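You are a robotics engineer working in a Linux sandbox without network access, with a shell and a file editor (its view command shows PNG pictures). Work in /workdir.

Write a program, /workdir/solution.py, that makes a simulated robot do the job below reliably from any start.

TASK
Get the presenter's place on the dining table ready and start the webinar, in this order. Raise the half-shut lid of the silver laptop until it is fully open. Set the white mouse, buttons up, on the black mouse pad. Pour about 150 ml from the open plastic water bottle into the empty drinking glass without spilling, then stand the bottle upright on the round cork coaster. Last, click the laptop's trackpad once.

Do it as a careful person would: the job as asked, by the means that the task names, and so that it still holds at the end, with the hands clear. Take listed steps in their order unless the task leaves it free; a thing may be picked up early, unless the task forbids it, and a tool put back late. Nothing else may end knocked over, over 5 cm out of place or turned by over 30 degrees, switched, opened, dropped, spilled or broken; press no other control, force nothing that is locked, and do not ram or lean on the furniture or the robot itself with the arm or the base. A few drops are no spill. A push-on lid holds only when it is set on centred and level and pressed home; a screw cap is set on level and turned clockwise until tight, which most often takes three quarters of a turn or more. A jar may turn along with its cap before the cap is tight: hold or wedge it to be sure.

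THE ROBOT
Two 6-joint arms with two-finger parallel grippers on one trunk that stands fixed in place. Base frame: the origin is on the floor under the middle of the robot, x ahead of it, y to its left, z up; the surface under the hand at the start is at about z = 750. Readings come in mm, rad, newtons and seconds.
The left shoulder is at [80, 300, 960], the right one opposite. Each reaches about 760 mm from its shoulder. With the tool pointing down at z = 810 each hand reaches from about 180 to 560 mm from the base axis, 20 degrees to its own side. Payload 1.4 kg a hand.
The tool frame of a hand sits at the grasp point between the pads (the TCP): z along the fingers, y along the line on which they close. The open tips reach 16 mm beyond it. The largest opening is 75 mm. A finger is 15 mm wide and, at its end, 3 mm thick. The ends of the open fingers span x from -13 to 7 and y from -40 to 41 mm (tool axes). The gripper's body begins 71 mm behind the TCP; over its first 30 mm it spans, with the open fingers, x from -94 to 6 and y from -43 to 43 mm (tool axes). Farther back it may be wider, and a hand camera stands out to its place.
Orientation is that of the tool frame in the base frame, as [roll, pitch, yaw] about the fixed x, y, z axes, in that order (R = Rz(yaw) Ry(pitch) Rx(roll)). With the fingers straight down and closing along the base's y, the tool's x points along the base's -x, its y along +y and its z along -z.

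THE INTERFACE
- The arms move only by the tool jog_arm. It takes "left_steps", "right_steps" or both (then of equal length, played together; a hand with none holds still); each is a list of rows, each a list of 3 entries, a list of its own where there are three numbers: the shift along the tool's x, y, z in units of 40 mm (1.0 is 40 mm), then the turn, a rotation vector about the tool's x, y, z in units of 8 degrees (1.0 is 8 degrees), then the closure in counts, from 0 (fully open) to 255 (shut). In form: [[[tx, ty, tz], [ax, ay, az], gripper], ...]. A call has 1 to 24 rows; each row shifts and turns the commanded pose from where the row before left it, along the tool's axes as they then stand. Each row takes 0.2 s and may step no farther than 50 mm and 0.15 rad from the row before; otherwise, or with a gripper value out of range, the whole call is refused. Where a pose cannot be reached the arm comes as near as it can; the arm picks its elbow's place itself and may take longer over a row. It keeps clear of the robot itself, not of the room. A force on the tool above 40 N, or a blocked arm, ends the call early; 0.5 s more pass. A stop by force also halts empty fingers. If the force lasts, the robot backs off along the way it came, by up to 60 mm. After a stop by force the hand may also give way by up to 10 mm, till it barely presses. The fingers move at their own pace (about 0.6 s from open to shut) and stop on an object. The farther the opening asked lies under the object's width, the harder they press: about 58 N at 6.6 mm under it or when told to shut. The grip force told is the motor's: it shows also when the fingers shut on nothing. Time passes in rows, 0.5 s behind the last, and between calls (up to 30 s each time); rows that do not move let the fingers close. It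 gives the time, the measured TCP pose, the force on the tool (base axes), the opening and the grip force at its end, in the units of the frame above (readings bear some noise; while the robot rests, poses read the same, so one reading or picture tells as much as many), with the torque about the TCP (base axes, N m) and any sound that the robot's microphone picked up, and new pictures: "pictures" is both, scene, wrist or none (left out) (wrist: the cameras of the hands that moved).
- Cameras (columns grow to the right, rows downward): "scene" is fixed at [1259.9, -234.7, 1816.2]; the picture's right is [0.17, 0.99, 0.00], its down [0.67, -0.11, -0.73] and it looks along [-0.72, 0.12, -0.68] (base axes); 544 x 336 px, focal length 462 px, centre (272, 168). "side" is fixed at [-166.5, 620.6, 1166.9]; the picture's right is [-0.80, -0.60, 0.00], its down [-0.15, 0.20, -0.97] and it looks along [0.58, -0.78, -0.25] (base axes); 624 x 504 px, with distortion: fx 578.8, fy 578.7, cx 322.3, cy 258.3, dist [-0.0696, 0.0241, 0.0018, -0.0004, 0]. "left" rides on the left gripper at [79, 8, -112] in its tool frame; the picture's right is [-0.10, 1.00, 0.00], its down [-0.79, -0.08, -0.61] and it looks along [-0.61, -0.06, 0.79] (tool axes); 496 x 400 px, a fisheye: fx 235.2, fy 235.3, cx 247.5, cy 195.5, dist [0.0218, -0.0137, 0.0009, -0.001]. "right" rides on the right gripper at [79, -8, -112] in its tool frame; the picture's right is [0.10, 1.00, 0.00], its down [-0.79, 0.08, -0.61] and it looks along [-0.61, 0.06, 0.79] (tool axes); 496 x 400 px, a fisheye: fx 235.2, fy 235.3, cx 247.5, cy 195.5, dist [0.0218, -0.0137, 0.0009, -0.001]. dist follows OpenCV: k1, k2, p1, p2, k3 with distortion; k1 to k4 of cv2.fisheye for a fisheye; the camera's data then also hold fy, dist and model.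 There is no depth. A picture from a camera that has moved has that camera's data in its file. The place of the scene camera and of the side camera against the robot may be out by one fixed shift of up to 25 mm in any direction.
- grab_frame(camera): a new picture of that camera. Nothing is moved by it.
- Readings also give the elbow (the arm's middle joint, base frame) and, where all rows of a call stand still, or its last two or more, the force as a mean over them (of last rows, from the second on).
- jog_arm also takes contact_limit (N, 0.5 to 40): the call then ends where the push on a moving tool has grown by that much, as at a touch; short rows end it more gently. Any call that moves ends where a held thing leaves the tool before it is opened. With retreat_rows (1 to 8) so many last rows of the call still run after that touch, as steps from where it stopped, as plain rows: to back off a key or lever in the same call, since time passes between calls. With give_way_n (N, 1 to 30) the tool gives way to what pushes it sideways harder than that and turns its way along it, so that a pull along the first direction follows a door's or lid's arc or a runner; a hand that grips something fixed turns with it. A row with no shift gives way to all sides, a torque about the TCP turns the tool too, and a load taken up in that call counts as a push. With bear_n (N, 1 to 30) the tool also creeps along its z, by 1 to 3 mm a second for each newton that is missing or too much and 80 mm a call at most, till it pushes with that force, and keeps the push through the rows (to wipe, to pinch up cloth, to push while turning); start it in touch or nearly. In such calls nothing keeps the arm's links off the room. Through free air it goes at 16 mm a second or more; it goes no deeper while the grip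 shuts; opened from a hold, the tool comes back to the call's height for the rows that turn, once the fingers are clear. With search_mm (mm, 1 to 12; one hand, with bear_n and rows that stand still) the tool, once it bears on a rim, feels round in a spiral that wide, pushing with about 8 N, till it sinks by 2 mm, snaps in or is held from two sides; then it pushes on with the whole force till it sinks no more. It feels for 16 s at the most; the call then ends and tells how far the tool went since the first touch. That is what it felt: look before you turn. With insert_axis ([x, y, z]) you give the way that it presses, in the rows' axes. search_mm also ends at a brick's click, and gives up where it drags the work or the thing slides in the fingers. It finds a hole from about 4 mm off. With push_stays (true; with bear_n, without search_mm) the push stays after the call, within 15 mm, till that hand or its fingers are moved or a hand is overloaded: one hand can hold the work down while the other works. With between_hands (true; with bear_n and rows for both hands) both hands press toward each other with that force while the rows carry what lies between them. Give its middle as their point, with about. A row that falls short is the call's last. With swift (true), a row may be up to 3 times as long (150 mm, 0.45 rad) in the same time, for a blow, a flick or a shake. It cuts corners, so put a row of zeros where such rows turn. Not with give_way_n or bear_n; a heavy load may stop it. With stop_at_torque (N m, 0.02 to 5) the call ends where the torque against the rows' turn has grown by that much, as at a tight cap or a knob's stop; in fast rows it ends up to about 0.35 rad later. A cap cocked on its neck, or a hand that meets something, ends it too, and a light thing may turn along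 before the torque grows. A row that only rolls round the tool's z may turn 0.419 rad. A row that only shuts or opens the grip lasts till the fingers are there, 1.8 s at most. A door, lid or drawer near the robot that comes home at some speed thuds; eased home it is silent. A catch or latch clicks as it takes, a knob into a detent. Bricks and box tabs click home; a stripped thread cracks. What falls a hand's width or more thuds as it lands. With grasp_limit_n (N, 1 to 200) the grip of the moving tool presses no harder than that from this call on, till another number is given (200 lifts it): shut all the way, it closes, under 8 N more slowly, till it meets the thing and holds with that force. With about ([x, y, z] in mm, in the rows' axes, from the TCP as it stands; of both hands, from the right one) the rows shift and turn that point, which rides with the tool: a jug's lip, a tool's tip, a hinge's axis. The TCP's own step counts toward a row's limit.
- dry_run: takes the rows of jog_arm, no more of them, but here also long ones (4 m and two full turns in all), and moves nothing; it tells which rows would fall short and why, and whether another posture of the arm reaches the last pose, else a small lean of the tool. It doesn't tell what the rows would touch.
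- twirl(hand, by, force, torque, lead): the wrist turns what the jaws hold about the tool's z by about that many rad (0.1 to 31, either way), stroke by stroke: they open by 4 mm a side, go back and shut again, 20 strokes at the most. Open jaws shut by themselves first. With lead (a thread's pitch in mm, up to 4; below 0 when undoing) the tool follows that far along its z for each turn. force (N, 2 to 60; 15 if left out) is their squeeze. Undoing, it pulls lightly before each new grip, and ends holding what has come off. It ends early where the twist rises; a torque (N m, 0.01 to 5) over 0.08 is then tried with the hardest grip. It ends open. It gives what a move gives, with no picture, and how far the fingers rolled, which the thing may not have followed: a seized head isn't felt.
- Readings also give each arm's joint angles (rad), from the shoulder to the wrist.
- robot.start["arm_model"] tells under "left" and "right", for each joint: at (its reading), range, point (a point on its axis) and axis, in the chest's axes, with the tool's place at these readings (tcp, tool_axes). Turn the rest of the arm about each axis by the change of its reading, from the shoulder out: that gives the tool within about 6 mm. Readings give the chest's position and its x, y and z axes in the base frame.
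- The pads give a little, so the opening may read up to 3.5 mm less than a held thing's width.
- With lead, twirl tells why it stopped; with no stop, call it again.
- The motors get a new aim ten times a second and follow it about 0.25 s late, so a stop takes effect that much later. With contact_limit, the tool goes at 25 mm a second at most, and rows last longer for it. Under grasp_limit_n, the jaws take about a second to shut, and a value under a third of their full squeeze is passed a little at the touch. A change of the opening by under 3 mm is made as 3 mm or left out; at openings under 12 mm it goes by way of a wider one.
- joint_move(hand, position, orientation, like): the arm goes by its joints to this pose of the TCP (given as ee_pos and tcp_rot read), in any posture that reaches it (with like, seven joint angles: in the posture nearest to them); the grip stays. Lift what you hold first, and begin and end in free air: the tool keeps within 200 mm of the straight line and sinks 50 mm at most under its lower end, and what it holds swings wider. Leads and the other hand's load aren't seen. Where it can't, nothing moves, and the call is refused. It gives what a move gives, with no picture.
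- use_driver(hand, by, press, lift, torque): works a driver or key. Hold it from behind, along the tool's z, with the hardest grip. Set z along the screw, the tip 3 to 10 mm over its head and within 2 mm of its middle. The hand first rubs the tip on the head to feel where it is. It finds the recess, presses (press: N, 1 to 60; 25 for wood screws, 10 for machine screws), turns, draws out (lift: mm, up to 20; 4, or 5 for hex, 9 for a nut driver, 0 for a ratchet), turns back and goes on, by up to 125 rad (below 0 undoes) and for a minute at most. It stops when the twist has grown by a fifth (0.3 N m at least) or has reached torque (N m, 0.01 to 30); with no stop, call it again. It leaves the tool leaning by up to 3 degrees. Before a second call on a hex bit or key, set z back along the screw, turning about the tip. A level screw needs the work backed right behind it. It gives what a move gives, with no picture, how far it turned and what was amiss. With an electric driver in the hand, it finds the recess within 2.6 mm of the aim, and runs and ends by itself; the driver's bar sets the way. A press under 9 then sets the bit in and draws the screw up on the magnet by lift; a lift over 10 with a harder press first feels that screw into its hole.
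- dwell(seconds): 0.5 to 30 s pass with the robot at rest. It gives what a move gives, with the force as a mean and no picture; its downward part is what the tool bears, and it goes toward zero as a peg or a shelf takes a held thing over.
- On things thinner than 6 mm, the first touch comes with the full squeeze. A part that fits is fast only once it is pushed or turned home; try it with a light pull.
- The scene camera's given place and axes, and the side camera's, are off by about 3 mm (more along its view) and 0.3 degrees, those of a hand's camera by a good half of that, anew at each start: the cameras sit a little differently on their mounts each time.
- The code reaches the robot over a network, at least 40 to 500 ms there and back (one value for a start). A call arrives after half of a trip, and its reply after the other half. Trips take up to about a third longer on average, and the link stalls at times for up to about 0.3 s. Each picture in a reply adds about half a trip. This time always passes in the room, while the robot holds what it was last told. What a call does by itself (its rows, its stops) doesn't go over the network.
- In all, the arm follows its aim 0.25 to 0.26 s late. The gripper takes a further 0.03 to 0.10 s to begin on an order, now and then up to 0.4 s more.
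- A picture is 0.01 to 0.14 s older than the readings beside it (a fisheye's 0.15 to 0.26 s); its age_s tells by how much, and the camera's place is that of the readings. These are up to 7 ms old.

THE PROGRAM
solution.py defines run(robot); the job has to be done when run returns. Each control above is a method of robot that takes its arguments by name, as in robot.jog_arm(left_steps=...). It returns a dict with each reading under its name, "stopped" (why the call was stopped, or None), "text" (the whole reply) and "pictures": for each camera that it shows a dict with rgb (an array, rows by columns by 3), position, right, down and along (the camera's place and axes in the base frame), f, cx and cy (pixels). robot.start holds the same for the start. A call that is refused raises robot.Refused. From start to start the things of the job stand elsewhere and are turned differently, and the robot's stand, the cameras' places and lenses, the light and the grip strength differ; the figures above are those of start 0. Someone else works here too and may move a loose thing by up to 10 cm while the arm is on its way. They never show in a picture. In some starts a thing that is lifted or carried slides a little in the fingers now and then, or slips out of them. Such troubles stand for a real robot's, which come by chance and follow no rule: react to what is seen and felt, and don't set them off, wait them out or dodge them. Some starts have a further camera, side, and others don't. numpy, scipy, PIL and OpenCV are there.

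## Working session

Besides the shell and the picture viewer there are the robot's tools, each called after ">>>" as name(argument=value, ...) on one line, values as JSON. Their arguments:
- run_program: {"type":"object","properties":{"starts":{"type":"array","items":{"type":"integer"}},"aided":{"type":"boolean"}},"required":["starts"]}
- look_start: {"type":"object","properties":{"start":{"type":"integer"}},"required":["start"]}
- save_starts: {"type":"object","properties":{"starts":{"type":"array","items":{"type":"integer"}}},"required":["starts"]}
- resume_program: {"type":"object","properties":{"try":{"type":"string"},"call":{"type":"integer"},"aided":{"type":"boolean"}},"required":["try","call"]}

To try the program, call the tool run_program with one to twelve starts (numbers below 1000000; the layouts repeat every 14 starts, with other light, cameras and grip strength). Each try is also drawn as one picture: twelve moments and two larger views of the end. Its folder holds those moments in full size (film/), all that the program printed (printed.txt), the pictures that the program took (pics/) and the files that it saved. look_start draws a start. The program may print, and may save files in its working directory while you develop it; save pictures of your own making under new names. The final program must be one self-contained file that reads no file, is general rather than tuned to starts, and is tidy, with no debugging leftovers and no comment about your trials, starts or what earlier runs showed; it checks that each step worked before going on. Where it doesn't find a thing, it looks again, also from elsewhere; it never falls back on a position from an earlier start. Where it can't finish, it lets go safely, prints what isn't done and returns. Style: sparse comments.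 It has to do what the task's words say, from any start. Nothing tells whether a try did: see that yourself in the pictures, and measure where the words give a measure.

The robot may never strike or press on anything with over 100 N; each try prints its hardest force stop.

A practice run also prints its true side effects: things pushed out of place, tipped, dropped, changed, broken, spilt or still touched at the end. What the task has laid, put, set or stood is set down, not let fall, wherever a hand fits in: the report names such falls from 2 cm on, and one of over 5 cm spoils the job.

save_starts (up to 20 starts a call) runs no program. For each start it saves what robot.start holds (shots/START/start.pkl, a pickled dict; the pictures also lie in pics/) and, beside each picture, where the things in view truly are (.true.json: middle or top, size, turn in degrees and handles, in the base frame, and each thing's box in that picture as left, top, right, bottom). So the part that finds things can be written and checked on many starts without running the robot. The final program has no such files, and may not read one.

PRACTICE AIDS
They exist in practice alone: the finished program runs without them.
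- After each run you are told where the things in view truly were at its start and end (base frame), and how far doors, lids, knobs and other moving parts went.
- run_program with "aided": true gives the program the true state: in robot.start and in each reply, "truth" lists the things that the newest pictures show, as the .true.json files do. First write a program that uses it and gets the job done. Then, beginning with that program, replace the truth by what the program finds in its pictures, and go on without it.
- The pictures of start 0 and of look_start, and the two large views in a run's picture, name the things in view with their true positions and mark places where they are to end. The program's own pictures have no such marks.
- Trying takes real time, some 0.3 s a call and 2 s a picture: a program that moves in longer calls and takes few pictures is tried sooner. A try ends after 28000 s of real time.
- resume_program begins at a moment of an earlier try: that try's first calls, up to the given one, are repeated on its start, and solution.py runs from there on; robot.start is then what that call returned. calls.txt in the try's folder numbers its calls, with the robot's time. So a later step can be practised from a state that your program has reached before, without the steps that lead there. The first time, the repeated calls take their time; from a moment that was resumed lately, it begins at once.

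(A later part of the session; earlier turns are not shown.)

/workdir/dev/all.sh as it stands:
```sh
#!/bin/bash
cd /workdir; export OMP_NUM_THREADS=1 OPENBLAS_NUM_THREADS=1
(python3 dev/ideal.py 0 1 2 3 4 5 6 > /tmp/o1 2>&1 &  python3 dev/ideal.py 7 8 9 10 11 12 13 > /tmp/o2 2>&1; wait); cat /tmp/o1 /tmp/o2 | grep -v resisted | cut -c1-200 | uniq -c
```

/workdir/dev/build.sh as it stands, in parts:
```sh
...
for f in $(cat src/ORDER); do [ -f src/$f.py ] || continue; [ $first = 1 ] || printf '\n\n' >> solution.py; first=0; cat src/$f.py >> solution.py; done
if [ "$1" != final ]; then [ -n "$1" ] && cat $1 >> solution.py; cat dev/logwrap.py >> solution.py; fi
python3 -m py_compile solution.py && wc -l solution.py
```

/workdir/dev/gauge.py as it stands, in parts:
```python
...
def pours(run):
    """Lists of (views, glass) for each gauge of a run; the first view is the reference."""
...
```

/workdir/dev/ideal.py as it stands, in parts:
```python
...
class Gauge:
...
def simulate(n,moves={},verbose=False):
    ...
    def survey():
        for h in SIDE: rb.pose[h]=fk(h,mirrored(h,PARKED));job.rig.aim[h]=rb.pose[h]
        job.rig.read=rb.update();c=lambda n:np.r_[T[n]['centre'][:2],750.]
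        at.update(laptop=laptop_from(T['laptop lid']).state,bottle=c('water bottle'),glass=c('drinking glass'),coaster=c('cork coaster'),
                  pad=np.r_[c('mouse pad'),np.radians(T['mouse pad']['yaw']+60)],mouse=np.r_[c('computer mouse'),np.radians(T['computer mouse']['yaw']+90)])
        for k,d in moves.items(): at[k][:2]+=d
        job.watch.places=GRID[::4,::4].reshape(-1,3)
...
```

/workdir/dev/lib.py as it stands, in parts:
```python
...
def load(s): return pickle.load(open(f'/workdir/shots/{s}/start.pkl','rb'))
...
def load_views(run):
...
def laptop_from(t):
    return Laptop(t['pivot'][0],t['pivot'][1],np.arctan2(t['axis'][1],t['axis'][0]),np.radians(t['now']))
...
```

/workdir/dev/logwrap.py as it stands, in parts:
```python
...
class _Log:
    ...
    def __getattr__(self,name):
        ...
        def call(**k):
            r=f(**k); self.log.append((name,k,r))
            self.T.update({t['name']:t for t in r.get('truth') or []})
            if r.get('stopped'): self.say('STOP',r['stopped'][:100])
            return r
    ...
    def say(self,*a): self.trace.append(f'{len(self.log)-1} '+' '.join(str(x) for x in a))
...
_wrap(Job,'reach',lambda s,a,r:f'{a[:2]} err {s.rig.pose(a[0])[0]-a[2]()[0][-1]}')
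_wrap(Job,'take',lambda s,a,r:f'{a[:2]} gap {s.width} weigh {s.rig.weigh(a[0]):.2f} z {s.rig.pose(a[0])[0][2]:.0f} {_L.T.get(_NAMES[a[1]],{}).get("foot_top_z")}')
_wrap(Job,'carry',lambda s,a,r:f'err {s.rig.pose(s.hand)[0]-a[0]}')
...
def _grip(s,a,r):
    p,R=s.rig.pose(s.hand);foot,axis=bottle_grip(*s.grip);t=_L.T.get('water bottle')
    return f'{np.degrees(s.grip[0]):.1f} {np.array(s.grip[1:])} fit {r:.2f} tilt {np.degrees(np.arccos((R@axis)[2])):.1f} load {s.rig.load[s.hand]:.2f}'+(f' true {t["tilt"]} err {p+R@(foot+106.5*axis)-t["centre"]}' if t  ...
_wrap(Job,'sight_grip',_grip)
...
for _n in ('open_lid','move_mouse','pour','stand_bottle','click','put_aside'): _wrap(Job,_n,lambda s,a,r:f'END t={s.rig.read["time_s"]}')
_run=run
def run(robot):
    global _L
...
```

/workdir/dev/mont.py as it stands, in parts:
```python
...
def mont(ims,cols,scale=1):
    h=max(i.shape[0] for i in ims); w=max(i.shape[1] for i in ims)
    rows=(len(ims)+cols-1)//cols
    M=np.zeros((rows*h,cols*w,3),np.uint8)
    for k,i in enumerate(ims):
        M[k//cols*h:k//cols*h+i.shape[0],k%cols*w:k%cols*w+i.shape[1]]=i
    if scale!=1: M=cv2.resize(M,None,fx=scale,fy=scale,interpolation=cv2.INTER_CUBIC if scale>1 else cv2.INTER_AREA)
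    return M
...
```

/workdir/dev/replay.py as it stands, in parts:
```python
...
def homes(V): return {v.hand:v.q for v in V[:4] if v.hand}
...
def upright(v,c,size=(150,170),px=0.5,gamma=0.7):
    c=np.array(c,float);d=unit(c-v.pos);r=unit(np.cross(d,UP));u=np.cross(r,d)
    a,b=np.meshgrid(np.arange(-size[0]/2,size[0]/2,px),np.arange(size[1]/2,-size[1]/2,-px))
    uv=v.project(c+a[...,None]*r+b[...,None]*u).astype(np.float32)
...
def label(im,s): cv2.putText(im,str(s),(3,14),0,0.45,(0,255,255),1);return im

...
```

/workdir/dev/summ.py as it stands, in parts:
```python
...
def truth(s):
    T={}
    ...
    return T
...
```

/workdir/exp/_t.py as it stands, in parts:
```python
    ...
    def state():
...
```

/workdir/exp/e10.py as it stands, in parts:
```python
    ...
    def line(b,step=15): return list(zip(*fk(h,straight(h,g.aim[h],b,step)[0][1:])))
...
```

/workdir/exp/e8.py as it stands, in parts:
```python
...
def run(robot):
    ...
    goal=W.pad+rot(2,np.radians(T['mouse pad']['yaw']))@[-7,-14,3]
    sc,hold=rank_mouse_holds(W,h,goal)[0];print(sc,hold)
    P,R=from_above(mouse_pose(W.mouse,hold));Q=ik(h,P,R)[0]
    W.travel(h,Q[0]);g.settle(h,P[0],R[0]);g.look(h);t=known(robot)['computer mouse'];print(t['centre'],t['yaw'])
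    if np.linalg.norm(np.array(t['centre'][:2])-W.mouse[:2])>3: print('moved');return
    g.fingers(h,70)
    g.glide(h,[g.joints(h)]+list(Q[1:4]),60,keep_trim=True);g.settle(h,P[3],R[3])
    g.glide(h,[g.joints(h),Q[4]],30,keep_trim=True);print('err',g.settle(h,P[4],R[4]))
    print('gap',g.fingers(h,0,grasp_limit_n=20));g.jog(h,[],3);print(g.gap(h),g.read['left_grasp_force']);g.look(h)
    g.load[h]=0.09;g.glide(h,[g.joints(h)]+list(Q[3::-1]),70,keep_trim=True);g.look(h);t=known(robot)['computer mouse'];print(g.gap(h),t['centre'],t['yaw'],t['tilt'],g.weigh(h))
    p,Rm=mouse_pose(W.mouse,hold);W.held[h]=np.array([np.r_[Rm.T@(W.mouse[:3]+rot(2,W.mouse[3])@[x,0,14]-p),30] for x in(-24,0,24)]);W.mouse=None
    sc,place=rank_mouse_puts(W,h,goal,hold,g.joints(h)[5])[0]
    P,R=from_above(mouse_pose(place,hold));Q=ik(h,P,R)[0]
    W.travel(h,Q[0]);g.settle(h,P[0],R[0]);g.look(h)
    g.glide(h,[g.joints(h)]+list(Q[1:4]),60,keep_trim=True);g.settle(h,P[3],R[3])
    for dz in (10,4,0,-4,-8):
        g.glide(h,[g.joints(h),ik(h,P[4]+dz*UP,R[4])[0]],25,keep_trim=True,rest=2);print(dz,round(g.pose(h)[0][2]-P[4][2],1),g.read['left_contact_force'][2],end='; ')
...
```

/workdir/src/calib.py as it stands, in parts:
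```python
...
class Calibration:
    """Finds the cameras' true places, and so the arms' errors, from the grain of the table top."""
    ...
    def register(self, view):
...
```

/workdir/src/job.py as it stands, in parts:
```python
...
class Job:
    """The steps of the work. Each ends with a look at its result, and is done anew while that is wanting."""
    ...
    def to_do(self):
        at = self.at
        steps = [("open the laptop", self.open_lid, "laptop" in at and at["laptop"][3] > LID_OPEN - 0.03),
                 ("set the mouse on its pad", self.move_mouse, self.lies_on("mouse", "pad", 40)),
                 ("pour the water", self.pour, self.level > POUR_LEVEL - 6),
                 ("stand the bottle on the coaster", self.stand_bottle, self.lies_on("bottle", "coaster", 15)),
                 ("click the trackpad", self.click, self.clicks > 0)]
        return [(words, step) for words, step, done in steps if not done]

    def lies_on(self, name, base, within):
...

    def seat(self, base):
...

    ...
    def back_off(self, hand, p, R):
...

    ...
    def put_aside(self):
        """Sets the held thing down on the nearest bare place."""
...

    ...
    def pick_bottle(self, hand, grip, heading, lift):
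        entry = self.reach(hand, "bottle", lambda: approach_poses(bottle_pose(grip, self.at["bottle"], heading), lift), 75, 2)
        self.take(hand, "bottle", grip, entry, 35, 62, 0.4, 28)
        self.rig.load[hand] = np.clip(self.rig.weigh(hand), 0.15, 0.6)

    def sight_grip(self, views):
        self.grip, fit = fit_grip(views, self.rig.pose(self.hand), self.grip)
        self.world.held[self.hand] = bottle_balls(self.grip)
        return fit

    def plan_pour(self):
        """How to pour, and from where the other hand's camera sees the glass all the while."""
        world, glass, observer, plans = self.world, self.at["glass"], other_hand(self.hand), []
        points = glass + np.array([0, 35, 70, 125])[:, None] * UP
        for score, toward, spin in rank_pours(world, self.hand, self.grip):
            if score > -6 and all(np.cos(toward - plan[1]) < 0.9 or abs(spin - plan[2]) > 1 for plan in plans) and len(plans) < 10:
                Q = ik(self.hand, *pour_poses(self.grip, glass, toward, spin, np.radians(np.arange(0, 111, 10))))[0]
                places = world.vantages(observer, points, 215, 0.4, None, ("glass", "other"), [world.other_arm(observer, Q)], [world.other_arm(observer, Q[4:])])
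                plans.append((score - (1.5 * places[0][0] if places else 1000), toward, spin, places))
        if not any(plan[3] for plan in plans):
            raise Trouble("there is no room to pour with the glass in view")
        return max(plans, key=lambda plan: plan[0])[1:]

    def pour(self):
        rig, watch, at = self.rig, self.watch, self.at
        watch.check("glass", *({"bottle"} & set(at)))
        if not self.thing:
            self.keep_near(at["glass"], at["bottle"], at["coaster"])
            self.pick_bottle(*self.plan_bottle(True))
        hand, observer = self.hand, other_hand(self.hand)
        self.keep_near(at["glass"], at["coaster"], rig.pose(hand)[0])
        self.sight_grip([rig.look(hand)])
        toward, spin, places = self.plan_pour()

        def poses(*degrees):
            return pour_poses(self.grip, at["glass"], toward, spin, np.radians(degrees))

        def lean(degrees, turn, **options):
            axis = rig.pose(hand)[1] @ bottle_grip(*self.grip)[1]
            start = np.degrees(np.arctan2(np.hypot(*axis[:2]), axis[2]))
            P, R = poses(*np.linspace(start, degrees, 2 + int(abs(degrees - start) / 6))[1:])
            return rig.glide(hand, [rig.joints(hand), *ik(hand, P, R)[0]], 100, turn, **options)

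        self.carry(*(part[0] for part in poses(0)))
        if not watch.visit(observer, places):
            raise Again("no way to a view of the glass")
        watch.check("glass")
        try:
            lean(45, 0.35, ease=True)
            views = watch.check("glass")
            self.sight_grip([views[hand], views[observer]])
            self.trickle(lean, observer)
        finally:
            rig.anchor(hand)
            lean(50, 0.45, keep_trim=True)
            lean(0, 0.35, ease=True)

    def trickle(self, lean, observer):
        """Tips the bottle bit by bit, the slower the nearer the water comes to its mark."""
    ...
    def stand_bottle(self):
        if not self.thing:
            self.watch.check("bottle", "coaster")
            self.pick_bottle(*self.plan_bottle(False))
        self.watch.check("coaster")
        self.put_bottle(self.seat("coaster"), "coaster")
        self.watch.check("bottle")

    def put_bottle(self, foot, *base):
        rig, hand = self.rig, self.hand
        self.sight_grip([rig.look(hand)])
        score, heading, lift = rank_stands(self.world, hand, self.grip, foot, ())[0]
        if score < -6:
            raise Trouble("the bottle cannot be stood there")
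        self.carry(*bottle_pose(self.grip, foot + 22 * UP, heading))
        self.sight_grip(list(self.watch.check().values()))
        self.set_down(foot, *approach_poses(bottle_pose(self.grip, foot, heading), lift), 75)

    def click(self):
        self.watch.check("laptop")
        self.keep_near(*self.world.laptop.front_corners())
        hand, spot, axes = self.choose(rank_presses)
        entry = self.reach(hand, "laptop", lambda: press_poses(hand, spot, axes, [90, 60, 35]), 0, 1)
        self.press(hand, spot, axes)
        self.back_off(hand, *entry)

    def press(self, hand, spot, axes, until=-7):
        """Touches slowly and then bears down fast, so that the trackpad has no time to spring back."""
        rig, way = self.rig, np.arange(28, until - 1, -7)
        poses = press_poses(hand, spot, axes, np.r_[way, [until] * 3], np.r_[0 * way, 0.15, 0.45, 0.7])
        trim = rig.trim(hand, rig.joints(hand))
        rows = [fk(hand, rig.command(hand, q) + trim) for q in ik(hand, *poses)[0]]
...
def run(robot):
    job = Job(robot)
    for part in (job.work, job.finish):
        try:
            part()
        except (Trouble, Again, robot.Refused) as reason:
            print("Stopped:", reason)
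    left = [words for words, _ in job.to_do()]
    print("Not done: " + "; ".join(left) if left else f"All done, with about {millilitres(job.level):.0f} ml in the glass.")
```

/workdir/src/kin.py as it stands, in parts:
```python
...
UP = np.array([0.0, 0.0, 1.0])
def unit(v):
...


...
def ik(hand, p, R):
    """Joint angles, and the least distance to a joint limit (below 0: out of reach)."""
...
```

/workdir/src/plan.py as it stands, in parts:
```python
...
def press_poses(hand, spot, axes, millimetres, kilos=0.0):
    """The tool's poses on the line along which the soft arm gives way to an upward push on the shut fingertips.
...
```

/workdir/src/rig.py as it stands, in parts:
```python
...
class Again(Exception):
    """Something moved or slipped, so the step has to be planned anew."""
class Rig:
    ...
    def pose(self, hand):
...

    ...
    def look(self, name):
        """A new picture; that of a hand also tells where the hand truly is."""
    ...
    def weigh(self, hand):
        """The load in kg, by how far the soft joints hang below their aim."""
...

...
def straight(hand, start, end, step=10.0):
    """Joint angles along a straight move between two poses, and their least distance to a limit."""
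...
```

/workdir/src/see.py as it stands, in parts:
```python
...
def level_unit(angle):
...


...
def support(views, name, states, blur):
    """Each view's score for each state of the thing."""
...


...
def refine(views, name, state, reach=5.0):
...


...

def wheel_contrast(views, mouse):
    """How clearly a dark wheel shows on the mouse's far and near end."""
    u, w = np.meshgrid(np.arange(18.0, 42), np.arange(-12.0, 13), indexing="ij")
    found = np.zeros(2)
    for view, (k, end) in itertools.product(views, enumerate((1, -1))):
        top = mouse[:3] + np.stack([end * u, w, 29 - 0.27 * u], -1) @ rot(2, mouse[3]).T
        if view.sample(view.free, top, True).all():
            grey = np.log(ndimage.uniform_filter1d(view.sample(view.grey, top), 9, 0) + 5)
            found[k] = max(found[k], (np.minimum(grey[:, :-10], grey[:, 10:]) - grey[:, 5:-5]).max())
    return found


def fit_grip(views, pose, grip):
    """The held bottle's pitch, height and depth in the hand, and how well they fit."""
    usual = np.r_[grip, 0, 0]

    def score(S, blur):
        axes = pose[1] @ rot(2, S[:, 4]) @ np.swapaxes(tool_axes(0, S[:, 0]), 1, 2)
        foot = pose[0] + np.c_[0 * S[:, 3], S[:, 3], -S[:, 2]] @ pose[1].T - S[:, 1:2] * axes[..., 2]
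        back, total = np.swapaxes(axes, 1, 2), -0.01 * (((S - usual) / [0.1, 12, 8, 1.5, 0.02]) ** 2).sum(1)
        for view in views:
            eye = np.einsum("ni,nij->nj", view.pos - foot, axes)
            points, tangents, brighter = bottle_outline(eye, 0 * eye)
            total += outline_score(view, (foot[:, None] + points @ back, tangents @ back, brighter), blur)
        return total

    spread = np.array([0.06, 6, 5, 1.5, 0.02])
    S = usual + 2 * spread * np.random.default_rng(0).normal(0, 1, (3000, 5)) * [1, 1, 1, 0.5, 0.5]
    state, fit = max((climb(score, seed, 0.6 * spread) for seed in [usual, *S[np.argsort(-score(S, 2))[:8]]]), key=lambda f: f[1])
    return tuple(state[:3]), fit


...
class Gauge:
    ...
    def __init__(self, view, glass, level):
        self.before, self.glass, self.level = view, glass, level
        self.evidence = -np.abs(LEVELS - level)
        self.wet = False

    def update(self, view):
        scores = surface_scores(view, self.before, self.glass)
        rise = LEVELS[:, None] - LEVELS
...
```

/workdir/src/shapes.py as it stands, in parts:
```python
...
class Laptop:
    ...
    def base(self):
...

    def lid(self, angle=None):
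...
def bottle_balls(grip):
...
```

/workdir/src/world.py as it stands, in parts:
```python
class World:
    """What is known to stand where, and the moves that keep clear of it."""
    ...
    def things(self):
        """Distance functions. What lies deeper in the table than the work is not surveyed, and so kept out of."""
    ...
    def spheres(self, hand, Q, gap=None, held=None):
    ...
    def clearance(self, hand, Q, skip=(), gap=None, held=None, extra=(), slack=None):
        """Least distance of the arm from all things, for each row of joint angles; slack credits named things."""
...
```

```bash
cd /workdir; grep -v "update" runs/013_start31/trace.txt | cut -c1-190 | sed -n '14,45p'; cat dev/gauge.py dev/replay.py
```

```text
91 check ('mouse',) lap -4,-1 107.9/108.8; bot -4,-1; gla -5,1; mou -3,-0; coa -2,-0; pad -3,-0 [1s]
94 reach ('left', 'mouse') err [-0.   0.1 -0.2] [3s]
96 take ('left', 'mouse') gap 56.6 weigh 0.33 z 781 [764.0, 793.0] [0s]
98 carry err [0.4 0.1 0.9] [0s]
102 check ('pad',) lap -4,-1 107.9/108.8; bot -4,-1; gla -5,1; coa -2,-0; pad -0,-2 [1s]
108 set_down [313.5 183.3 754.    3.4] [0s]
112 check ('mouse',) lap -4,-1 107.9/108.8; bot -4,-1; gla -5,1; coa -2,-0; pad -0,-2; mou -5,-2 [1s]
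112 move_mouse END t=150.7 [7s]
119 check ('glass', 'bottle') lap -4,-1 107.9/108.8; bot -4,-1; gla -4,0; coa -2,-0; pad -0,-2; mou -5,-2 [1s]
119 plan_bottle ['right', [0.31, 105.0, 14.0], -0.24, 0] [2s]
125 check () lap -4,-1 107.9/108.8; bot -4,-1; gla -4,0; coa -2,-0; pad -0,-2; mou -5,-2 [1s]
130 check !! Again the glass has moved () lap -4,-1 107.9/108.8; bot -4,-1; gla 5,-8; coa -2,-0; pad -0,-2; mou -5,-2
130 reach !! Again the glass has moved 
130 pour !! Again the glass has moved 
137 check ('glass', 'bottle') lap -4,-1 107.9/108.8; bot -4,-1; gla -1,-1; coa -2,-0; pad -0,-2; mou -5,-2 [1s]
137 plan_bottle ['right', [0.42, 112.0, 10.0], 0.11, 0] [2s]
143 check () lap -4,-1 107.9/108.8; bot -4,-1; gla -1,-1; coa -2,-0; pad -0,-2; mou -5,-2 [1s]
148 check () lap -4,-1 107.9/108.8; bot -4,-1; gla -1,-1; coa -2,-0; pad -0,-2; mou -5,-2 [1s]
153 check ('bottle',) lap -4,-1 107.9/108.8; bot -4,-1; gla -1,-1; coa -2,-0; pad -0,-2; mou -5,-2 [1s]
159 check ('bottle',) lap -4,-1 107.9/108.8; bot -4,-2; gla -1,-1; coa -2,-0; pad -0,-2; mou -5,-2 [1s]
161 reach ('right', 'bottle') err [-1.3  0.8 -0.3] [5s]
163 take ('right', 'bottle') gap 62.3 weigh 0.41 z 876 [768.0, 982.0] [0s]
164 sight_grip 25.4 [112.4  10.2] fit 0.33 tilt 0.5 load 0.41 true 1 err [-5.   0.  -0.9] [0s]
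164 plan_pour [ 90. -30.] cost 2.4 eye [-178.9  115.7  162.3] [1s]
169 check () lap -4,-1 107.9/108.8; gla -1,-1; coa -2,-0; pad -0,-2; mou -5,-2 [1s]
174 check () lap -4,-1 107.9/108.8; gla -1,-1; coa -2,-0; pad -0,-2; mou -5,-2 [1s]
175 carry err [ 1.3 -0.3  2.8] [4s]
180 check () lap -4,-1 107.9/108.8; gla -1,-1; coa -2,-0; pad -0,-2; mou -5,-2 [1s]
185 check ('glass',) lap -4,-1 107.9/108.8; gla -3,-0; coa -2,-0; pad -0,-2; mou -5,-2 [1s]
190 check ('glass',) lap -4,-1 107.9/108.8; gla -2,-0; coa -2,-0; pad -0,-2; mou -5,-2 [1s]
190 sight_grip 24.2 [113.4  10.8] fit 0.61 tilt 45.0 load 0.41 true 45 err [-3.8  0.3 -0.3] [1s]
259 pour END t=280.6 [22s]
exec(open('/workdir/dev/replay.py').read())
def pours(run):
    """Lists of (views, glass) for each gauge of a run; the first view is the reference."""
    f=f'/workdir/cache/pour_{run}.pkl'
    if not os.path.exists(f):
        log=pickle.load(open(f'/workdir/runs/{run}/log.pkl','rb'));N=[n for n in pickle.load(open(f'/workdir/runs/{run}/notes.pkl','rb')) if n[0]=='gauge'];out=[];last=None
        def pic(c,pos,R):
            name,p=next(iter(log[c][2]['pictures'].items()));t=[r['time_s'] for _,_,r in log[:c+1] if 'time_s' in r][-1]
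            return dict(pic={k:v for k,v in p.items()},name=name,pos=pos,R=R,call=c,t=t,tilt=tr(log[c][2]).get('water bottle',{}).get('tilt'))
        for n in N:
            if last is None or not np.array_equal(n[5],last[5]) or n[1]-last[1]>8:
                c=n[1]-1
                while log[c][0]!='grab_frame': c-=1
                out.append(([pic(c,n[5],n[6])],n[4]))
            out[-1][0].append(pic(n[1],n[2],n[3]));last=n
        pickle.dump(out,open(f,'wb'))
    out=[]
    for D,glass in pickle.load(open(f,'rb')):
        V=[]
        for d in D:
            v=View(d['pic'],d['name'],np.zeros(6));v.pos,v.R,v.call,v.t,v.tilt=d['pos'],d['R'],d['call'],d['t'],d['tilt'];V.append(v)
        out.append((V,glass))
    return out
def strip(V,glass,levels,pick,px=0.7):
    ims=[]
    for k in pick:
        v=V[k];im=upright(v,glass+[0,0,68],(96,165),px)
        c=glass+[0,0,68];d=unit(c-v.pos);r=unit(np.cross(d,UP));u=np.cross(r,d)
        if k:
            P=circ(glass,inner_radius(levels[k-1]),750+levels[k-1],20)-v.pos;P=P*(np.linalg.norm(c-v.pos)/(P@d))[:,None]
            for x,y in zip((P@r+48)/px,(82.5-P@u)/px): cv2.circle(im,(int(x),int(y)),1,(0,0,255),-1)
        ims.append(label(im,f'{v.call} {levels[k-1] if k else ""}'))
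    return ims
if __name__=='__main__':
    ims=[]
    for run in sys.argv[1:]:
        for V,glass in pours(run):
            g=Gauge(V[0],glass,GLASS_FLOOR);L=[];W=[]
            for v in V[1:]: L.append(g.update(v));W.append(g.wet)
            k=W.index(True) if True in W else 0
            print(run,L[k:],[round(surface_scores(v,V[0],glass)[np.searchsorted(LEVELS,l)],1) for v,l in zip(V[k+1:],L[k:])],'dry max',round(max(surface_scores(v,V[0],glass).max() for v in V[1:max(k,2)]),2))
            ims+=strip(V,glass,L,[0]+list(np.linspace(k,len(V)-1,9).round().astype(int)))
    cv2.imwrite('view/a.png',mont(ims,10,1))
# replays a run offline through the current solution.py; usage: exec then replay(run)
exec(open('/workdir/dev/lib.py').read())
class Replay:
    class Refused(Exception): pass
    def __init__(s,run):
        s.old=pickle.load(open(f'/workdir/runs/{run}/log.pkl','rb'));s.start=s.old[0][2];s.log=[s.old[0]];s.notes=[]
    def __getattr__(s,name):
        def call(**k):
            s.log.append(s.old[len(s.log)]);assert s.log[-1][0]==name,(len(s.log),name);return s.log[-1][2]
        return call
def aims(run):
    log=pickle.load(open(f'/workdir/runs/{run}/log.pkl','rb'));r=log[0][2];out=[]
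    told=lambda r,h:(np.array(r[h+'_ee_pos']),Rotation.from_euler('xyz',r[h+'_tcp_rot']).as_matrix())
    A={h:told(r,h) for h in SIDE}
    for n,(name,k,r) in enumerate(log):
        if name=='joint_move': A[k['hand']]=(np.array(k['position']),Rotation.from_euler('xyz',k['orientation']).as_matrix())
        if name!='jog_arm':continue
        for h in SIDE:
            if h+'_steps' in k:
                p,R=A[h]
                for t,w,_ in k[h+'_steps']: p=p+R@np.array(t)*40;R=R@expm(np.array(w)*np.radians(8))
                A[h]=(p,R) if not r['stopped'] else told(r,h)
                out.append((n,h,(p,R),told(r,h),r,k))
    return out
def tr(r): return {t['name']:t for t in (r.get('truth') or [])}
def homes(V): return {v.hand:v.q for v in V[:4] if v.hand}
def calibrated(run,nsurvey=15):
    V=load_views(run);cal=Calibration(homes(V));cal.survey(V[:nsurvey] if V[3].name=='side' else V[:nsurvey-1]);n=nsurvey if V[3].name=='side' else nsurvey-1
    for v in V[n:]: cal.register(v)
    return V,cal
RUNS=sorted([os.path.basename(p) for p in glob.glob('/workdir/runs/00[89]_start*')],key=lambda r:int(r.split('start')[1]))
def cached(run):
    f=f'/workdir/cache/{run}.pkl'
    if not os.path.exists(f):
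        V,cal=calibrated(run)
        try: notes=dict((c,n) for n,c in pickle.load(open(f'/workdir/runs/{run}/notes.pkl','rb')))
        except Exception: notes={}
        T={}
        for v in V:
            v.note=notes.get(v.call);T=dict(T,**{t['name']:t for t in v.truth or []});v.T=T;v.reading={k:x for k,x in v.reading.items() if k not in('pictures','truth')}
        pickle.dump(([dict(v.__dict__,grey=None) for v in V],cal.x,cal.grain,cal.known),open(f,'wb'))
    D,x,grain,known=pickle.load(open(f,'rb'));V=[]
    for d in D:
        v=View.__new__(View);v.__dict__.update(d);v.edges={};v.grey=v.rgb.astype(np.float32).mean(-1);V.append(v)
    cal=Calibration(homes(V));cal.x[:]=x;cal.grain,cal.known=grain,known
    return V,cal
def upright(v,c,size=(150,170),px=0.5,gamma=0.7):
    c=np.array(c,float);d=unit(c-v.pos);r=unit(np.cross(d,UP));u=np.cross(r,d)
    a,b=np.meshgrid(np.arange(-size[0]/2,size[0]/2,px),np.arange(size[1]/2,-size[1]/2,-px))
    uv=v.project(c+a[...,None]*r+b[...,None]*u).astype(np.float32)
    return cv2.remap(bgr(v,1,gamma),uv,None,cv2.INTER_CUBIC)
def label(im,s): cv2.putText(im,str(s),(3,14),0,0.45,(0,255,255),1);return im

NAMES={'glass':'drinking glass','bottle':'water bottle','coaster':'cork coaster','pad':'mouse pad','mouse':'computer mouse','laptop':'laptop lid'}
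def true_state(T,name):
    t=T[NAMES[name]]
    if name=='laptop': return laptop_from(t).state
    s=np.r_[t['centre'][:2],750.]
    return np.r_[s,np.radians(t['yaw']+(90 if name=='mouse' else 60))] if name in('mouse','pad') else s
def err(name,s,T):
    d=s-true_state(T,name)
    if name=='laptop': d[2]=(d[2]+np.pi)%(2*np.pi)-np.pi;d[2:]=np.degrees(d[2:]);return d.round(1).tolist()
    if len(d)==4: m=np.pi if name=='mouse' else 2*np.pi;d[3]=np.degrees((d[3]+m/2)%m-m/2)
    return np.delete(d,2).round(1).tolist()
```

```bash
cd /workdir; cat > /tmp/g.py <<'E'
exec(open('/workdir/dev/gauge.py').read().split("if __name__")[0])
for run in ('013_start28','013_start31','013_start38'):
    for V,glass in pours(run):
        t=time.process_time()
        s=np.array([support([v],'glass',glass,1.2)[0,0] for v in V]);print((time.process_time()-t)/len(V))
        off=np.array([support([v],'glass',glass+np.array([[25,0,0],[0,25,0],[-25,0,0],[0,-25,0],[50,0,0],[0,50,0],[-50,0,0],[0,-50,0]]),1.2).max() for v in V])
        print(run,s.round(2),'\n   ',off.round(2))
E
python3 /tmp/g.py; python3 dev/gauge.py 013_start28 013_start31 013_start38
```

```text
0.028113820161290323
013_start28 [0.22 0.22 0.21 0.21 0.2  0.2  0.21 0.21 0.19 0.19 0.2  0.19 0.19 0.21 0.21 0.2  0.19 0.16 0.15 0.13 0.13 0.13 0.14 0.14 0.15 0.15 0.15 0.16 0.17 0.16 0.17] 
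    [0.03 0.03 0.03 0.03 0.05 0.05 0.04 0.04 0.04 0.05 0.05 0.04 0.05 0.05 0.05 0.05 0.1  0.02 0.01 0.07 0.04 0.05 0.03 0.02 0.04 0.01 0.02 0.03 0.03 0.04 0.04]
0.027099779823529416
013_start31 [0.44 0.44 0.45 0.44 0.39 0.4  0.41 0.41 0.39 0.39 0.4  0.39 0.42 0.42 0.43 0.44 0.43 0.42 0.42 0.37 0.35 0.37 0.38 0.4  0.4  0.37 0.42 0.42 0.42 0.42 0.41 0.44 0.43 0.43] 
    [0.13 0.13 0.13 0.13 0.12 0.12 0.12 0.12 0.12 0.13 0.14 0.13 0.14 0.14 0.15 0.15 0.15 0.14 0.16 0.14 0.17 0.16 0.14 0.18 0.18 0.13 0.16 0.17 0.19 0.19 0.17 0.17 0.14 0.18]
0.026343198379310356
013_start38 [0.32 0.31 0.33 0.34 0.31 0.31 0.33 0.33 0.34 0.34 0.35 0.35 0.35 0.36 0.36 0.34 0.36 0.35 0.32 0.32 0.33 0.32 0.33 0.33 0.32 0.32 0.33 0.34 0.34] 
    [0.14 0.17 0.16 0.14 0.15 0.17 0.15 0.16 0.16 0.15 0.14 0.14 0.13 0.13 0.14 0.14 0.16 0.18 0.12 0.14 0.15 0.13 0.18 0.11 0.11 0.1  0.11 0.09 0.11]
013_start28 [np.float64(13.0), np.float64(20.5), np.float64(29.5), np.float64(37.5), np.float64(41.5), np.float64(44.5), np.float64(47.0), np.float64(50.0), np.float64(52.5), np.float64(55.0), np.float64(57.0), np.float64(58.5), np.float64(59.5), np.float64(61.0)] [np.float64(0.7), np.float64(1.1), np.float64(1.5), np.float64(2.0), np.float64(2.4), np.float64(2.5), np.float64(2.4), np.float64(2.3), np.float64(2.3), np.float64(2.3), np.float64(2.4), np.float64(2.2), np.float64(2.3), np.float64(2.0)] dry max 0.13
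013_start31 [np.float64(14.0), np.float64(23.5), np.float64(32.0), np.float64(37.0), np.float64(40.0), np.float64(44.0), np.float64(47.5), np.float64(50.5), np.float64(52.5), np.float64(55.0), np.float64(57.0), np.float64(58.5), np.float64(59.5), np.float64(60.0), np.float64(61.5)] [np.float64(2.1), np.float64(2.5), np.float64(2.5), np.float64(2.5), np.float64(2.2), np.float64(2.0), np.float64(2.5), np.float64(2.4), np.float64(2.4), np.float64(2.5), np.float64(2.4), np.float64(2.2), np.float64(2.1), np.float64(2.4), np.float64(2.4)] dry max 0.04
013_start38 [np.float64(14.5), np.float64(21.0), np.float64(30.0), np.float64(37.5), np.float64(43.0), np.float64(46.5), np.float64(49.0), np.float64(49.5), np.float64(53.0), np.float64(56.0), np.float64(59.5)] [np.float64(1.8), np.float64(1.2), np.float64(1.1), np.float64(1.2), np.float64(1.3), np.float64(1.3), np.float64(1.3), np.float64(1.3), np.float64(1.4), np.float64(1.4), np.float64(1.5)] dry max -0.08
```

View /workdir/view/a.png

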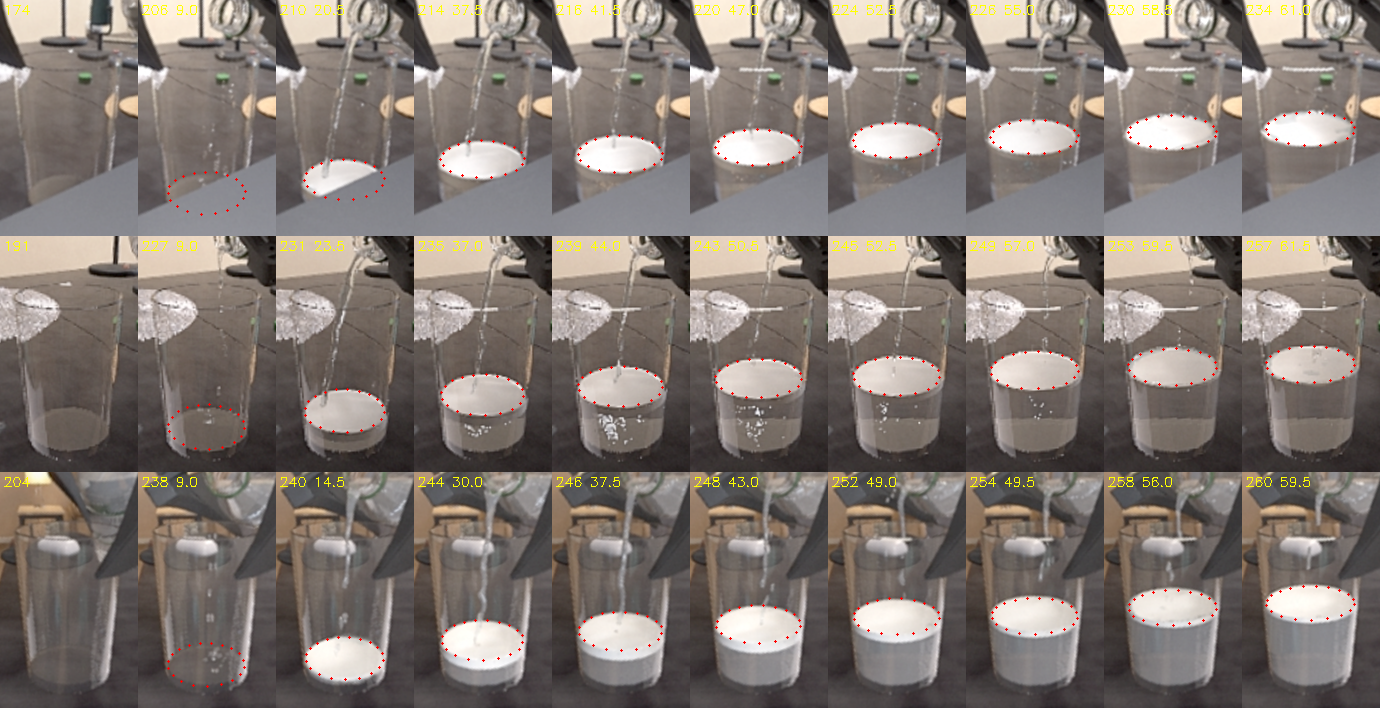

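```bash
cd /workdir; cat > /tmp/b.py <<'E'
exec(open('/workdir/dev/replay.py').read())
ims=[]
for run in ('013_start28','013_start31','013_start38'):
    V=load_views(run);cal=Calibration(homes(V));side=V[3].name=='side';n0=4 if side else 3
    S=[v for v in V if v.call<=30 and (v.call>0 or v.hand)];cal.survey(S)
    T={};cand=[]
    for v in V:
        T=dict(T,**{t['name']:t for t in v.truth or []});b={t['name']:t for t in v.truth or []}.get('water bottle')
        if v.hand and b and v.call>30 and b['foot_top_z'][0] in(750,756) and b['tilt']==0 and v.reading[v.hand+'_grasp_force']<3:
            c=np.r_[b['centre'][:2],b['foot_top_z'][0]];cand.append((v.call>230,np.linalg.norm(v.pos-c-110*UP)+2*abs(v.pos[2]-860),v.call,v,c))
    for after in (False,True):
        for _,d,call,v,c in sorted([x for x in cand if x[0]==after],key=lambda x:x[1])[:2]:
            cal.register(v);c=refine([v],'bottle',c,2)[0];px=0.5;im=upright(v,c+107*UP,(100,220),px)
            cc=c+107*UP;dd=unit(cc-v.pos);r=unit(np.cross(dd,UP));u=np.cross(r,dd);near=-unit(dd*[1,1,0])*31
            for z in range(0,200,10):
                P=c+z*UP+near-v.pos;P=P*(np.linalg.norm(cc-v.pos)/(P@dd));y=int((110-P@u)/px)
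                cv2.line(im,(90,y),(100,y),(0,0,255),1)
                if z%20==0: cv2.putText(im,str(z),(0,y+4),0,0.4,(0,255,0),1)
            ims.append(label(im,f'{run[-2:]} {call}'))
cv2.imwrite('view/a.png',mont(ims,6,1))
E
python3 /tmp/b.py
```

```text
(no output)
```

View /workdir/view/a.png

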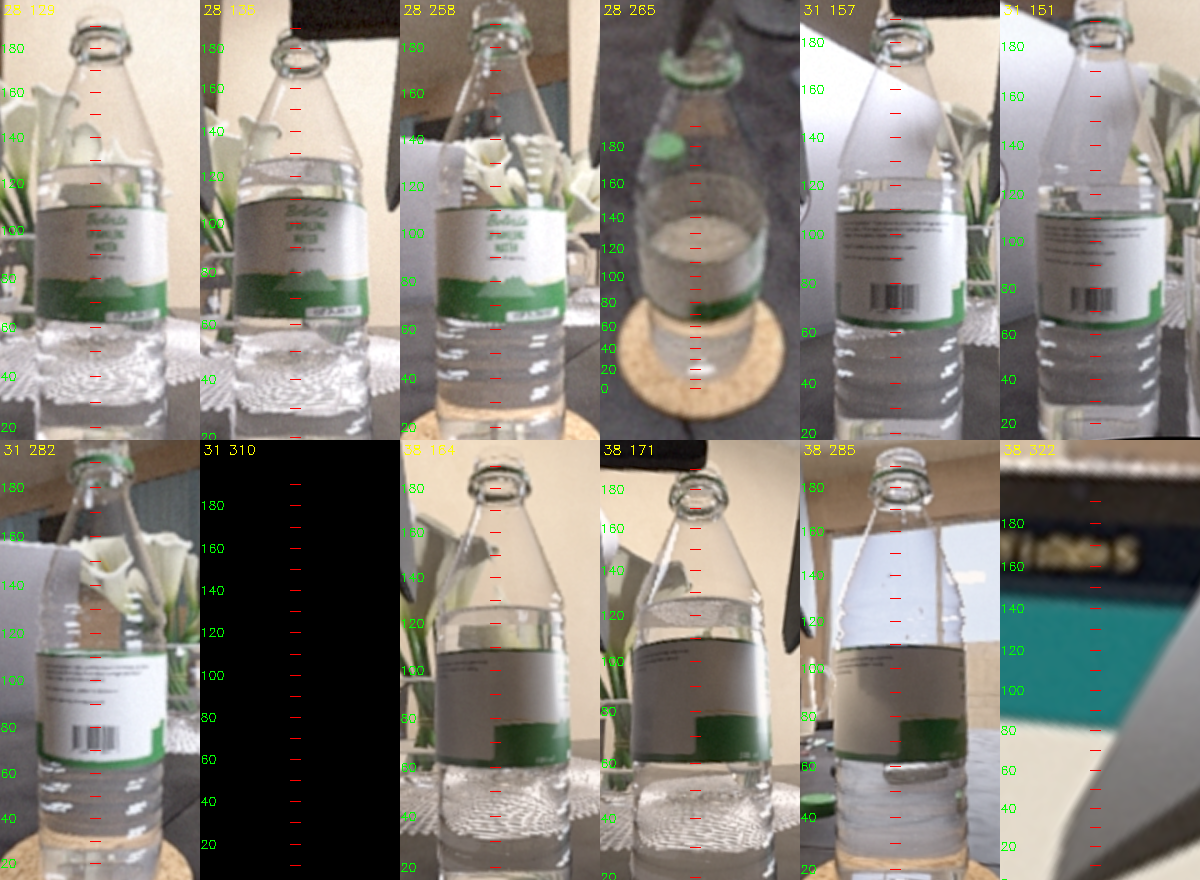

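```bash
cd /workdir; python3 - <<'E'
import re
s=open('src/see.py').read()
a=s.index("def wheel_contrast");b=s.index("def fit_grip")
open('dev/wheel.py','w').write(s[a:b])
s=s[:a]+s[b:]
s=s.replace('''        self.wet = False

    def update(self, view):
''','''        self.wet, self.outline = False, 0.0

    def update(self, view):
        last, self.outline = self.outline, support([view], "glass", self.glass, 1.2).item()
        if self.outline < 0.6 * last:
            raise Again("the glass is no longer in its place")
''')
s=s.replace('''    """The held bottle's pitch, height and depth in the hand, and how well they fit."""''','''    """The held bottle's pitch, height and depth in the hand."""''')
s=s.replace('''    state, fit = max((climb''','''    state, _ = max((climb''').replace("    return tuple(state[:3]), fit","    return tuple(state[:3])")
if not s.endswith('\n'): s+='\n'
open('src/see.py','w').write(s)
s=open('src/job.py').read()
s=s.replace('self.lies_on("mouse", "pad", 40)','self.lies_on("mouse", "pad", 25)')
s=s.replace('''        self.grip, fit = fit_grip(views, self.rig.pose(self.hand), self.grip)
        self.world.held[self.hand] = bottle_balls(self.grip)
        return fit
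''','''        self.grip = fit_grip(views, self.rig.pose(self.hand), self.grip)
        self.world.held[self.hand] = bottle_balls(self.grip)

    def sits_well(self):
        pitch, height, depth = self.grip
        return -0.1 < pitch < 0.7 and height < 124 and depth > -4
''')
s=s.replace('''        self.sight_grip([rig.look(hand)])
        toward, spin, places = self.plan_pour()
''','''        self.sight_grip([rig.look(hand)])
        if not self.sits_well():
            self.put_aside()
            raise Again("the bottle has slid in the fingers")
        toward, spin, places = self.plan_pour()
''')
s=s.replace('''            self.sight_grip([views[hand], views[observer]])
            self.trickle(lean, observer)
''','''            self.sight_grip([views[hand], views[observer]])
            if self.sits_well():
                self.trickle(lean, observer)
''')
s=s.replace('''            lean(0, 0.35, ease=True)
''','''            lean(0, 0.35, ease=True)
            self.weigh_bottle()
''')
s=s.replace('''        self.rig.load[hand] = np.clip(self.rig.weigh(hand), 0.15, 0.6)
''','''        self.weigh_bottle()

    def weigh_bottle(self):
        self.rig.load[self.hand] = np.clip(self.rig.weigh(self.hand), 0.15, 0.6)
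''')
s=s.replace("points = glass + np.array([0, 35, 70, 125])[:, None] * UP","points = glass + [[x, y, z] for x in (-22, 22) for y in (-22, 22) for z in (5, 60, 115)]")
s=s.replace('self.put_bottle(self.seat("coaster"), "coaster")','self.put_bottle(self.seat("coaster"))').replace("def put_bottle(self, foot, *base):","def put_bottle(self, foot):")
s=s.replace("except (Trouble, Again, robot.Refused) as reason:","except Exception as reason:")
s=s.replace('''        self.press(hand, spot, axes)
        self.back_off(hand, *entry)

    def press(self, hand, spot, axes, until=-7):
        """Touches slowly and then bears down fast, so that the trackpad has no time to spring back."""
        rig, way = self.rig, np.arange(28, until - 1, -7)
        poses = press_poses(hand, spot, axes, np.r_[way, [until] * 3], np.r_[0 * way, 0.15, 0.45, 0.7])
''','''        self.press(hand, spot, axes)
        self.back_off(hand, *entry)

    def press(self, hand, spot, axes):
        """Touches slowly and then bears down fast, so that the trackpad has no time to spring back."""
        rig = self.rig
        poses = press_poses(hand, spot, axes, [28, 21, 14, 7, 0, -7, -7, -7, -7], [0] * 6 + [0.15, 0.45, 0.7])
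''')
open('src/job.py','w').write(s)
s=open('dev/logwrap.py').read()
s=s.replace(" fit {r:.2f}","")
s=s.replace("            if r.get('stopped'): self.say","            if r.get('heard'): self.say('HEARD',r['heard'])\n            if r.get('stopped'): self.say")
s=s.replace("_run=run\n","""def _try(f):
    def g(self):
        try: f(self)
        except (Trouble,Again): raise
        except Exception: print(_tb.format_exc()[-1200:]);raise
    return g
Job.work,Job.finish=_try(Job.work),_try(Job.finish)
_run=run
""")
open('dev/logwrap.py','w').write(s)
E
cat > dev/stress.py <<'E'
exec(open('/workdir/dev/ideal.py').read().split("if __name__")[0])
def free_move(n,name,rng):
    T=truth(n);c=lambda k:np.r_[T[k]['centre'][:2],750.]
    at=dict(bottle=c('water bottle'),glass=c('drinking glass'),coaster=c('cork coaster'),pad=c('mouse pad'),mouse=c('computer mouse'));R=dict(bottle=32,glass=35,coaster=50,pad=115,mouse=50)
    L=laptop_from(T['laptop lid'])
    for _ in range(500):
        d=rng.uniform(50,100)*level_unit(rng.uniform(0,7));p=at[name]+d
        if p[0]>200+R[name] and min([np.linalg.norm(p-q)-R[k]-R[name] for k,q in at.items() if k!=name]+[min(L.base()(p),L.lid(1.9)(p+np.array([[0,0,10],[0,0,100],[0,0,200]])[:2+(name=='bottle')]).min())-R[name]])>20: return {name:d[:2].round()}
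    return {}
for a in sys.argv[2:]:
    n=int(a);rng=np.random.default_rng(n+100*int(sys.argv[1]))
    for name in ('glass','glass',rng.choice(['bottle','mouse','coaster','pad'])):
        try: simulate(n,free_move(n,str(name),rng))
        except Exception: traceback.print_exc()
E
time dev/all.sh
```

```text
      1 0 {} l l r0 [ 90. -30.] eye[-120.  182.  173.] cost 3 sc 16 l calls 97 checks 26 t 179 cpu 5 53 52 27 14* 50 32 23 29 29 25 32 53 53
      2 Trying anew to pour the water: no clear way for the bottle
      1 1 {} l r r1 [ 90. -75.] eye[-26. 216. 141.] cost 1 sc 22 [ 90. -75.] eye[-54. 207. 150.] cost 1 sc 22 [ 90. -75.] eye[-153.  168.  160.] cost 2 sc 22 l calls 100 checks 29 t 185 cpu 13 49 46 53 24 32 
      1 2 {} l l l0 [240.  45.] eye[ -70. -197.  150.] cost 7 sc 20 l calls 100 checks 27 t 183 cpu 6 53 34 30 20 48 33 20 30 30 20 33 53 52
      1 3 {} l l r0 [ 90. -45.] eye[-61. 183. 122.] cost 3 sc 19 l calls 103 checks 30 t 190 cpu 7 53 53 33 23 50 33 20 30 30 20 32 53 53
      1 4 {} l l r0 [105. -45.] eye[ -7. 222. 122.] cost 2 sc 19 l calls 98 checks 26 t 179 cpu 4 53 53 28 22 46 32 20 32 34 20 19 53 53
      1 5 {} l l r0 [105. -45.] eye[-31. 221. 148.] cost 1 sc 19 l calls 97 checks 26 t 176 cpu 4 53 53 34 22 53 33 20 34 28 20 32 53 53
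      1 6 {} l l r0 [ 90. -45.] eye[-142.  171.  147.] cost 7 sc 20 l calls 99 checks 25 t 186 cpu 5 53 52 36 25 43 33 20 28 28 20 20 53 53
      1 7 {} l l r0 [ 90. -45.] eye[-150.  153.  166.] cost 8 sc 20 l calls 96 checks 25 t 174 cpu 5 53 53 32 22 53 33 20 34 35 20 32 53 53
      1 8 {} l l r0 [105. -45.] eye[-98. 180. 113.] cost 4 sc 20 l calls 98 checks 24 t 181 cpu 5 53 53 34 23 50 32 20 35 34 20 32 53 53
      1 9 {} l l r0 [105. -45.] eye[-46. 238. 160.] cost 2 sc 20 l calls 95 checks 24 t 173 cpu 4 53 53 42 24 47 33 20 31 32 20 32 53 53
      1 10 {} l l l0 [240.  45.] eye[ -91. -200.  144.] cost 7 sc 20 l calls 97 checks 25 t 175 cpu 5 53 53 35 25 43 33 20 48 48 20 31 53 53
      1 11 {} l l r0 [ 90. -45.] eye[-100.  250.  125.] cost 4 sc 19 l calls 98 checks 25 t 180 cpu 6 53 52 33 21 50 33 20 38 32 20 32 53 53
      1 12 {} l r r0 [105. -45.] eye[-62. 237. 152.] cost 1 sc 18 l calls 100 checks 28 t 187 cpu 4 53 53 41 28 21 32 20 32 32 20 32 53 53
      1 13 {} l l r0 [105. -45.] eye[-48. 245. 166.] cost 2 sc 19 l calls 98 checks 26 t 182 cpu 5 53 53 14 18 40 33 20 32 32 20 18 53 53
real	0m44.125s
user	1m12.801s
sys	0m4.610s
```

```bash
cd /workdir; cat dev/top.py; cat > /tmp/l1.py <<'E'
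exec(open('/workdir/dev/ideal.py').read().split("if __name__")[0])
f=World.level_route
def g(s,h,a,b):
    r=f(s,h,a,b)
    if r is None:
        qa,qb=ik(h,*a),ik(h,*b);print(a[0],np.degrees(np.arctan2(a[1][1,2],a[1][0,2])),qa,b[0],np.degrees(np.arctan2(b[1][1,2],b[1][0,2])),qb,s.clearance(h,np.array([qa[0],qb[0]]),slack={'table':15}),s.at)
        P=straight(h,a,b);c,r_=s.spheres(h,P[0]);print(P[1],{k:(d(c)-r_).min().round() for k,d in s.things().items()})
    return r
World.level_route=g
simulate(1)
E
python3 /tmp/l1.py
```

```text
def top(world,arms=(),title=''):
    sc=0.6;im=np.full((int(900*sc),int(1100*sc),3),255,np.uint8)
    px=lambda p:(int((550-p[1])*sc),int((850-p[0])*sc))
    X,Y=np.meshgrid(850-np.arange(im.shape[0])/sc,550-np.arange(im.shape[1])/sc,indexing='ij')
    for z,col in((760,(200,200,200)),(850,(130,130,130)),(950,(60,60,60))):
        P=np.stack([X,Y,0*X+z],-1)
        for n,d in world.things().items():
            if n not in('table',): im[d(P)<(0 if n!='lid' else 3)]=col
    for n in('pad','coaster'):
        cv2.circle(im,px(world.at[n]),int(50*sc),(0,160,255),1)
    for hand,Q,col,held in arms:
        C,r=world.spheres(hand,np.atleast_2d(Q),None,held)
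        for c in C:
            for p,rr in zip(c,r): cv2.circle(im,px(p),int(rr*sc),col,1)
    cv2.putText(im,title,(5,15),0,0.5,(0,0,0),1);return im
[739.448  32.175 882.304] 26.05349531049102 (array([ 0.455,  1.363,  0.668, -0.321,  0.   ,  0.   ]), np.float64(0.12961964515429258)) [ 618.783 -252.718  882.304] 14.999999999999996 (array([ 0.015,  0.681,  2.082, -1.048,  0.244, -0.035]), np.float64(0.4865060277894695)) [43.    26.873] {'laptop': array([646.   , 216.   ,   0.274,   1.883]), 'glass': array([ 614., -158.,  750.]), 'coaster': array([ 758., -232.,  750.]), 'pad': array([370.   , 160.   , 750.   ,   1.833]), 'mouse': array([375.176, 140.681, 754.   ,   3.927])}
0.12961964515429258 {'table': np.float64(28.0), 'beyond': np.float64(90.0), 'plate': np.float64(94.0), 'pole': np.float64(219.0), 'base left': np.float64(436.0), 'base right': np.float64(26.0), 'laptop': np.float64(169.0), 'lid': np.float64(79.0), 'mouse': np.float64(243.0), 'wrist rest': np.float64(315.0), 'glass': np.float64(-30.0)}
Trying anew to pour the water: no clear way for the bottle
[739.448  32.175 882.304] 26.05349531049102 (array([ 0.455,  1.363,  0.668, -0.321,  0.   ,  0.   ]), np.float64(0.12961964515429258)) [ 618.783 -252.718  882.304] 14.999999999999996 (array([ 0.015,  0.681,  2.082, -1.048,  0.244, -0.035]), np.float64(0.4865060277894695)) [43.    26.873] {'laptop': array([646.   , 216.   ,   0.274,   1.883]), 'glass': array([ 614., -158.,  750.]), 'coaster': array([ 758., -232.,  750.]), 'pad': array([370.   , 160.   , 750.   ,   1.833]), 'mouse': array([375.176, 140.681, 754.   ,   3.927])}
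0.12961964515429258 {'table': np.float64(28.0), 'beyond': np.float64(90.0), 'plate': np.float64(94.0), 'pole': np.float64(219.0), 'base left': np.float64(436.0), 'base right': np.float64(26.0), 'laptop': np.float64(169.0), 'lid': np.float64(79.0), 'mouse': np.float64(243.0), 'wrist rest': np.float64(315.0), 'glass': np.float64(-30.0)}
Trying anew to pour the water: no clear way for the bottle
1 {} l r r1 [ 90. -75.] eye[-26. 216. 141.] cost 1 sc 22 [ 90. -75.] eye[-54. 207. 150.] cost 1 sc 22 [ 90. -75.] eye[-153.  168.  160.] cost 2 sc 22 l calls 100 checks 29 t 185 cpu 13 49 46 53 24 32 32 4* 34 37 27 41 53 52
```

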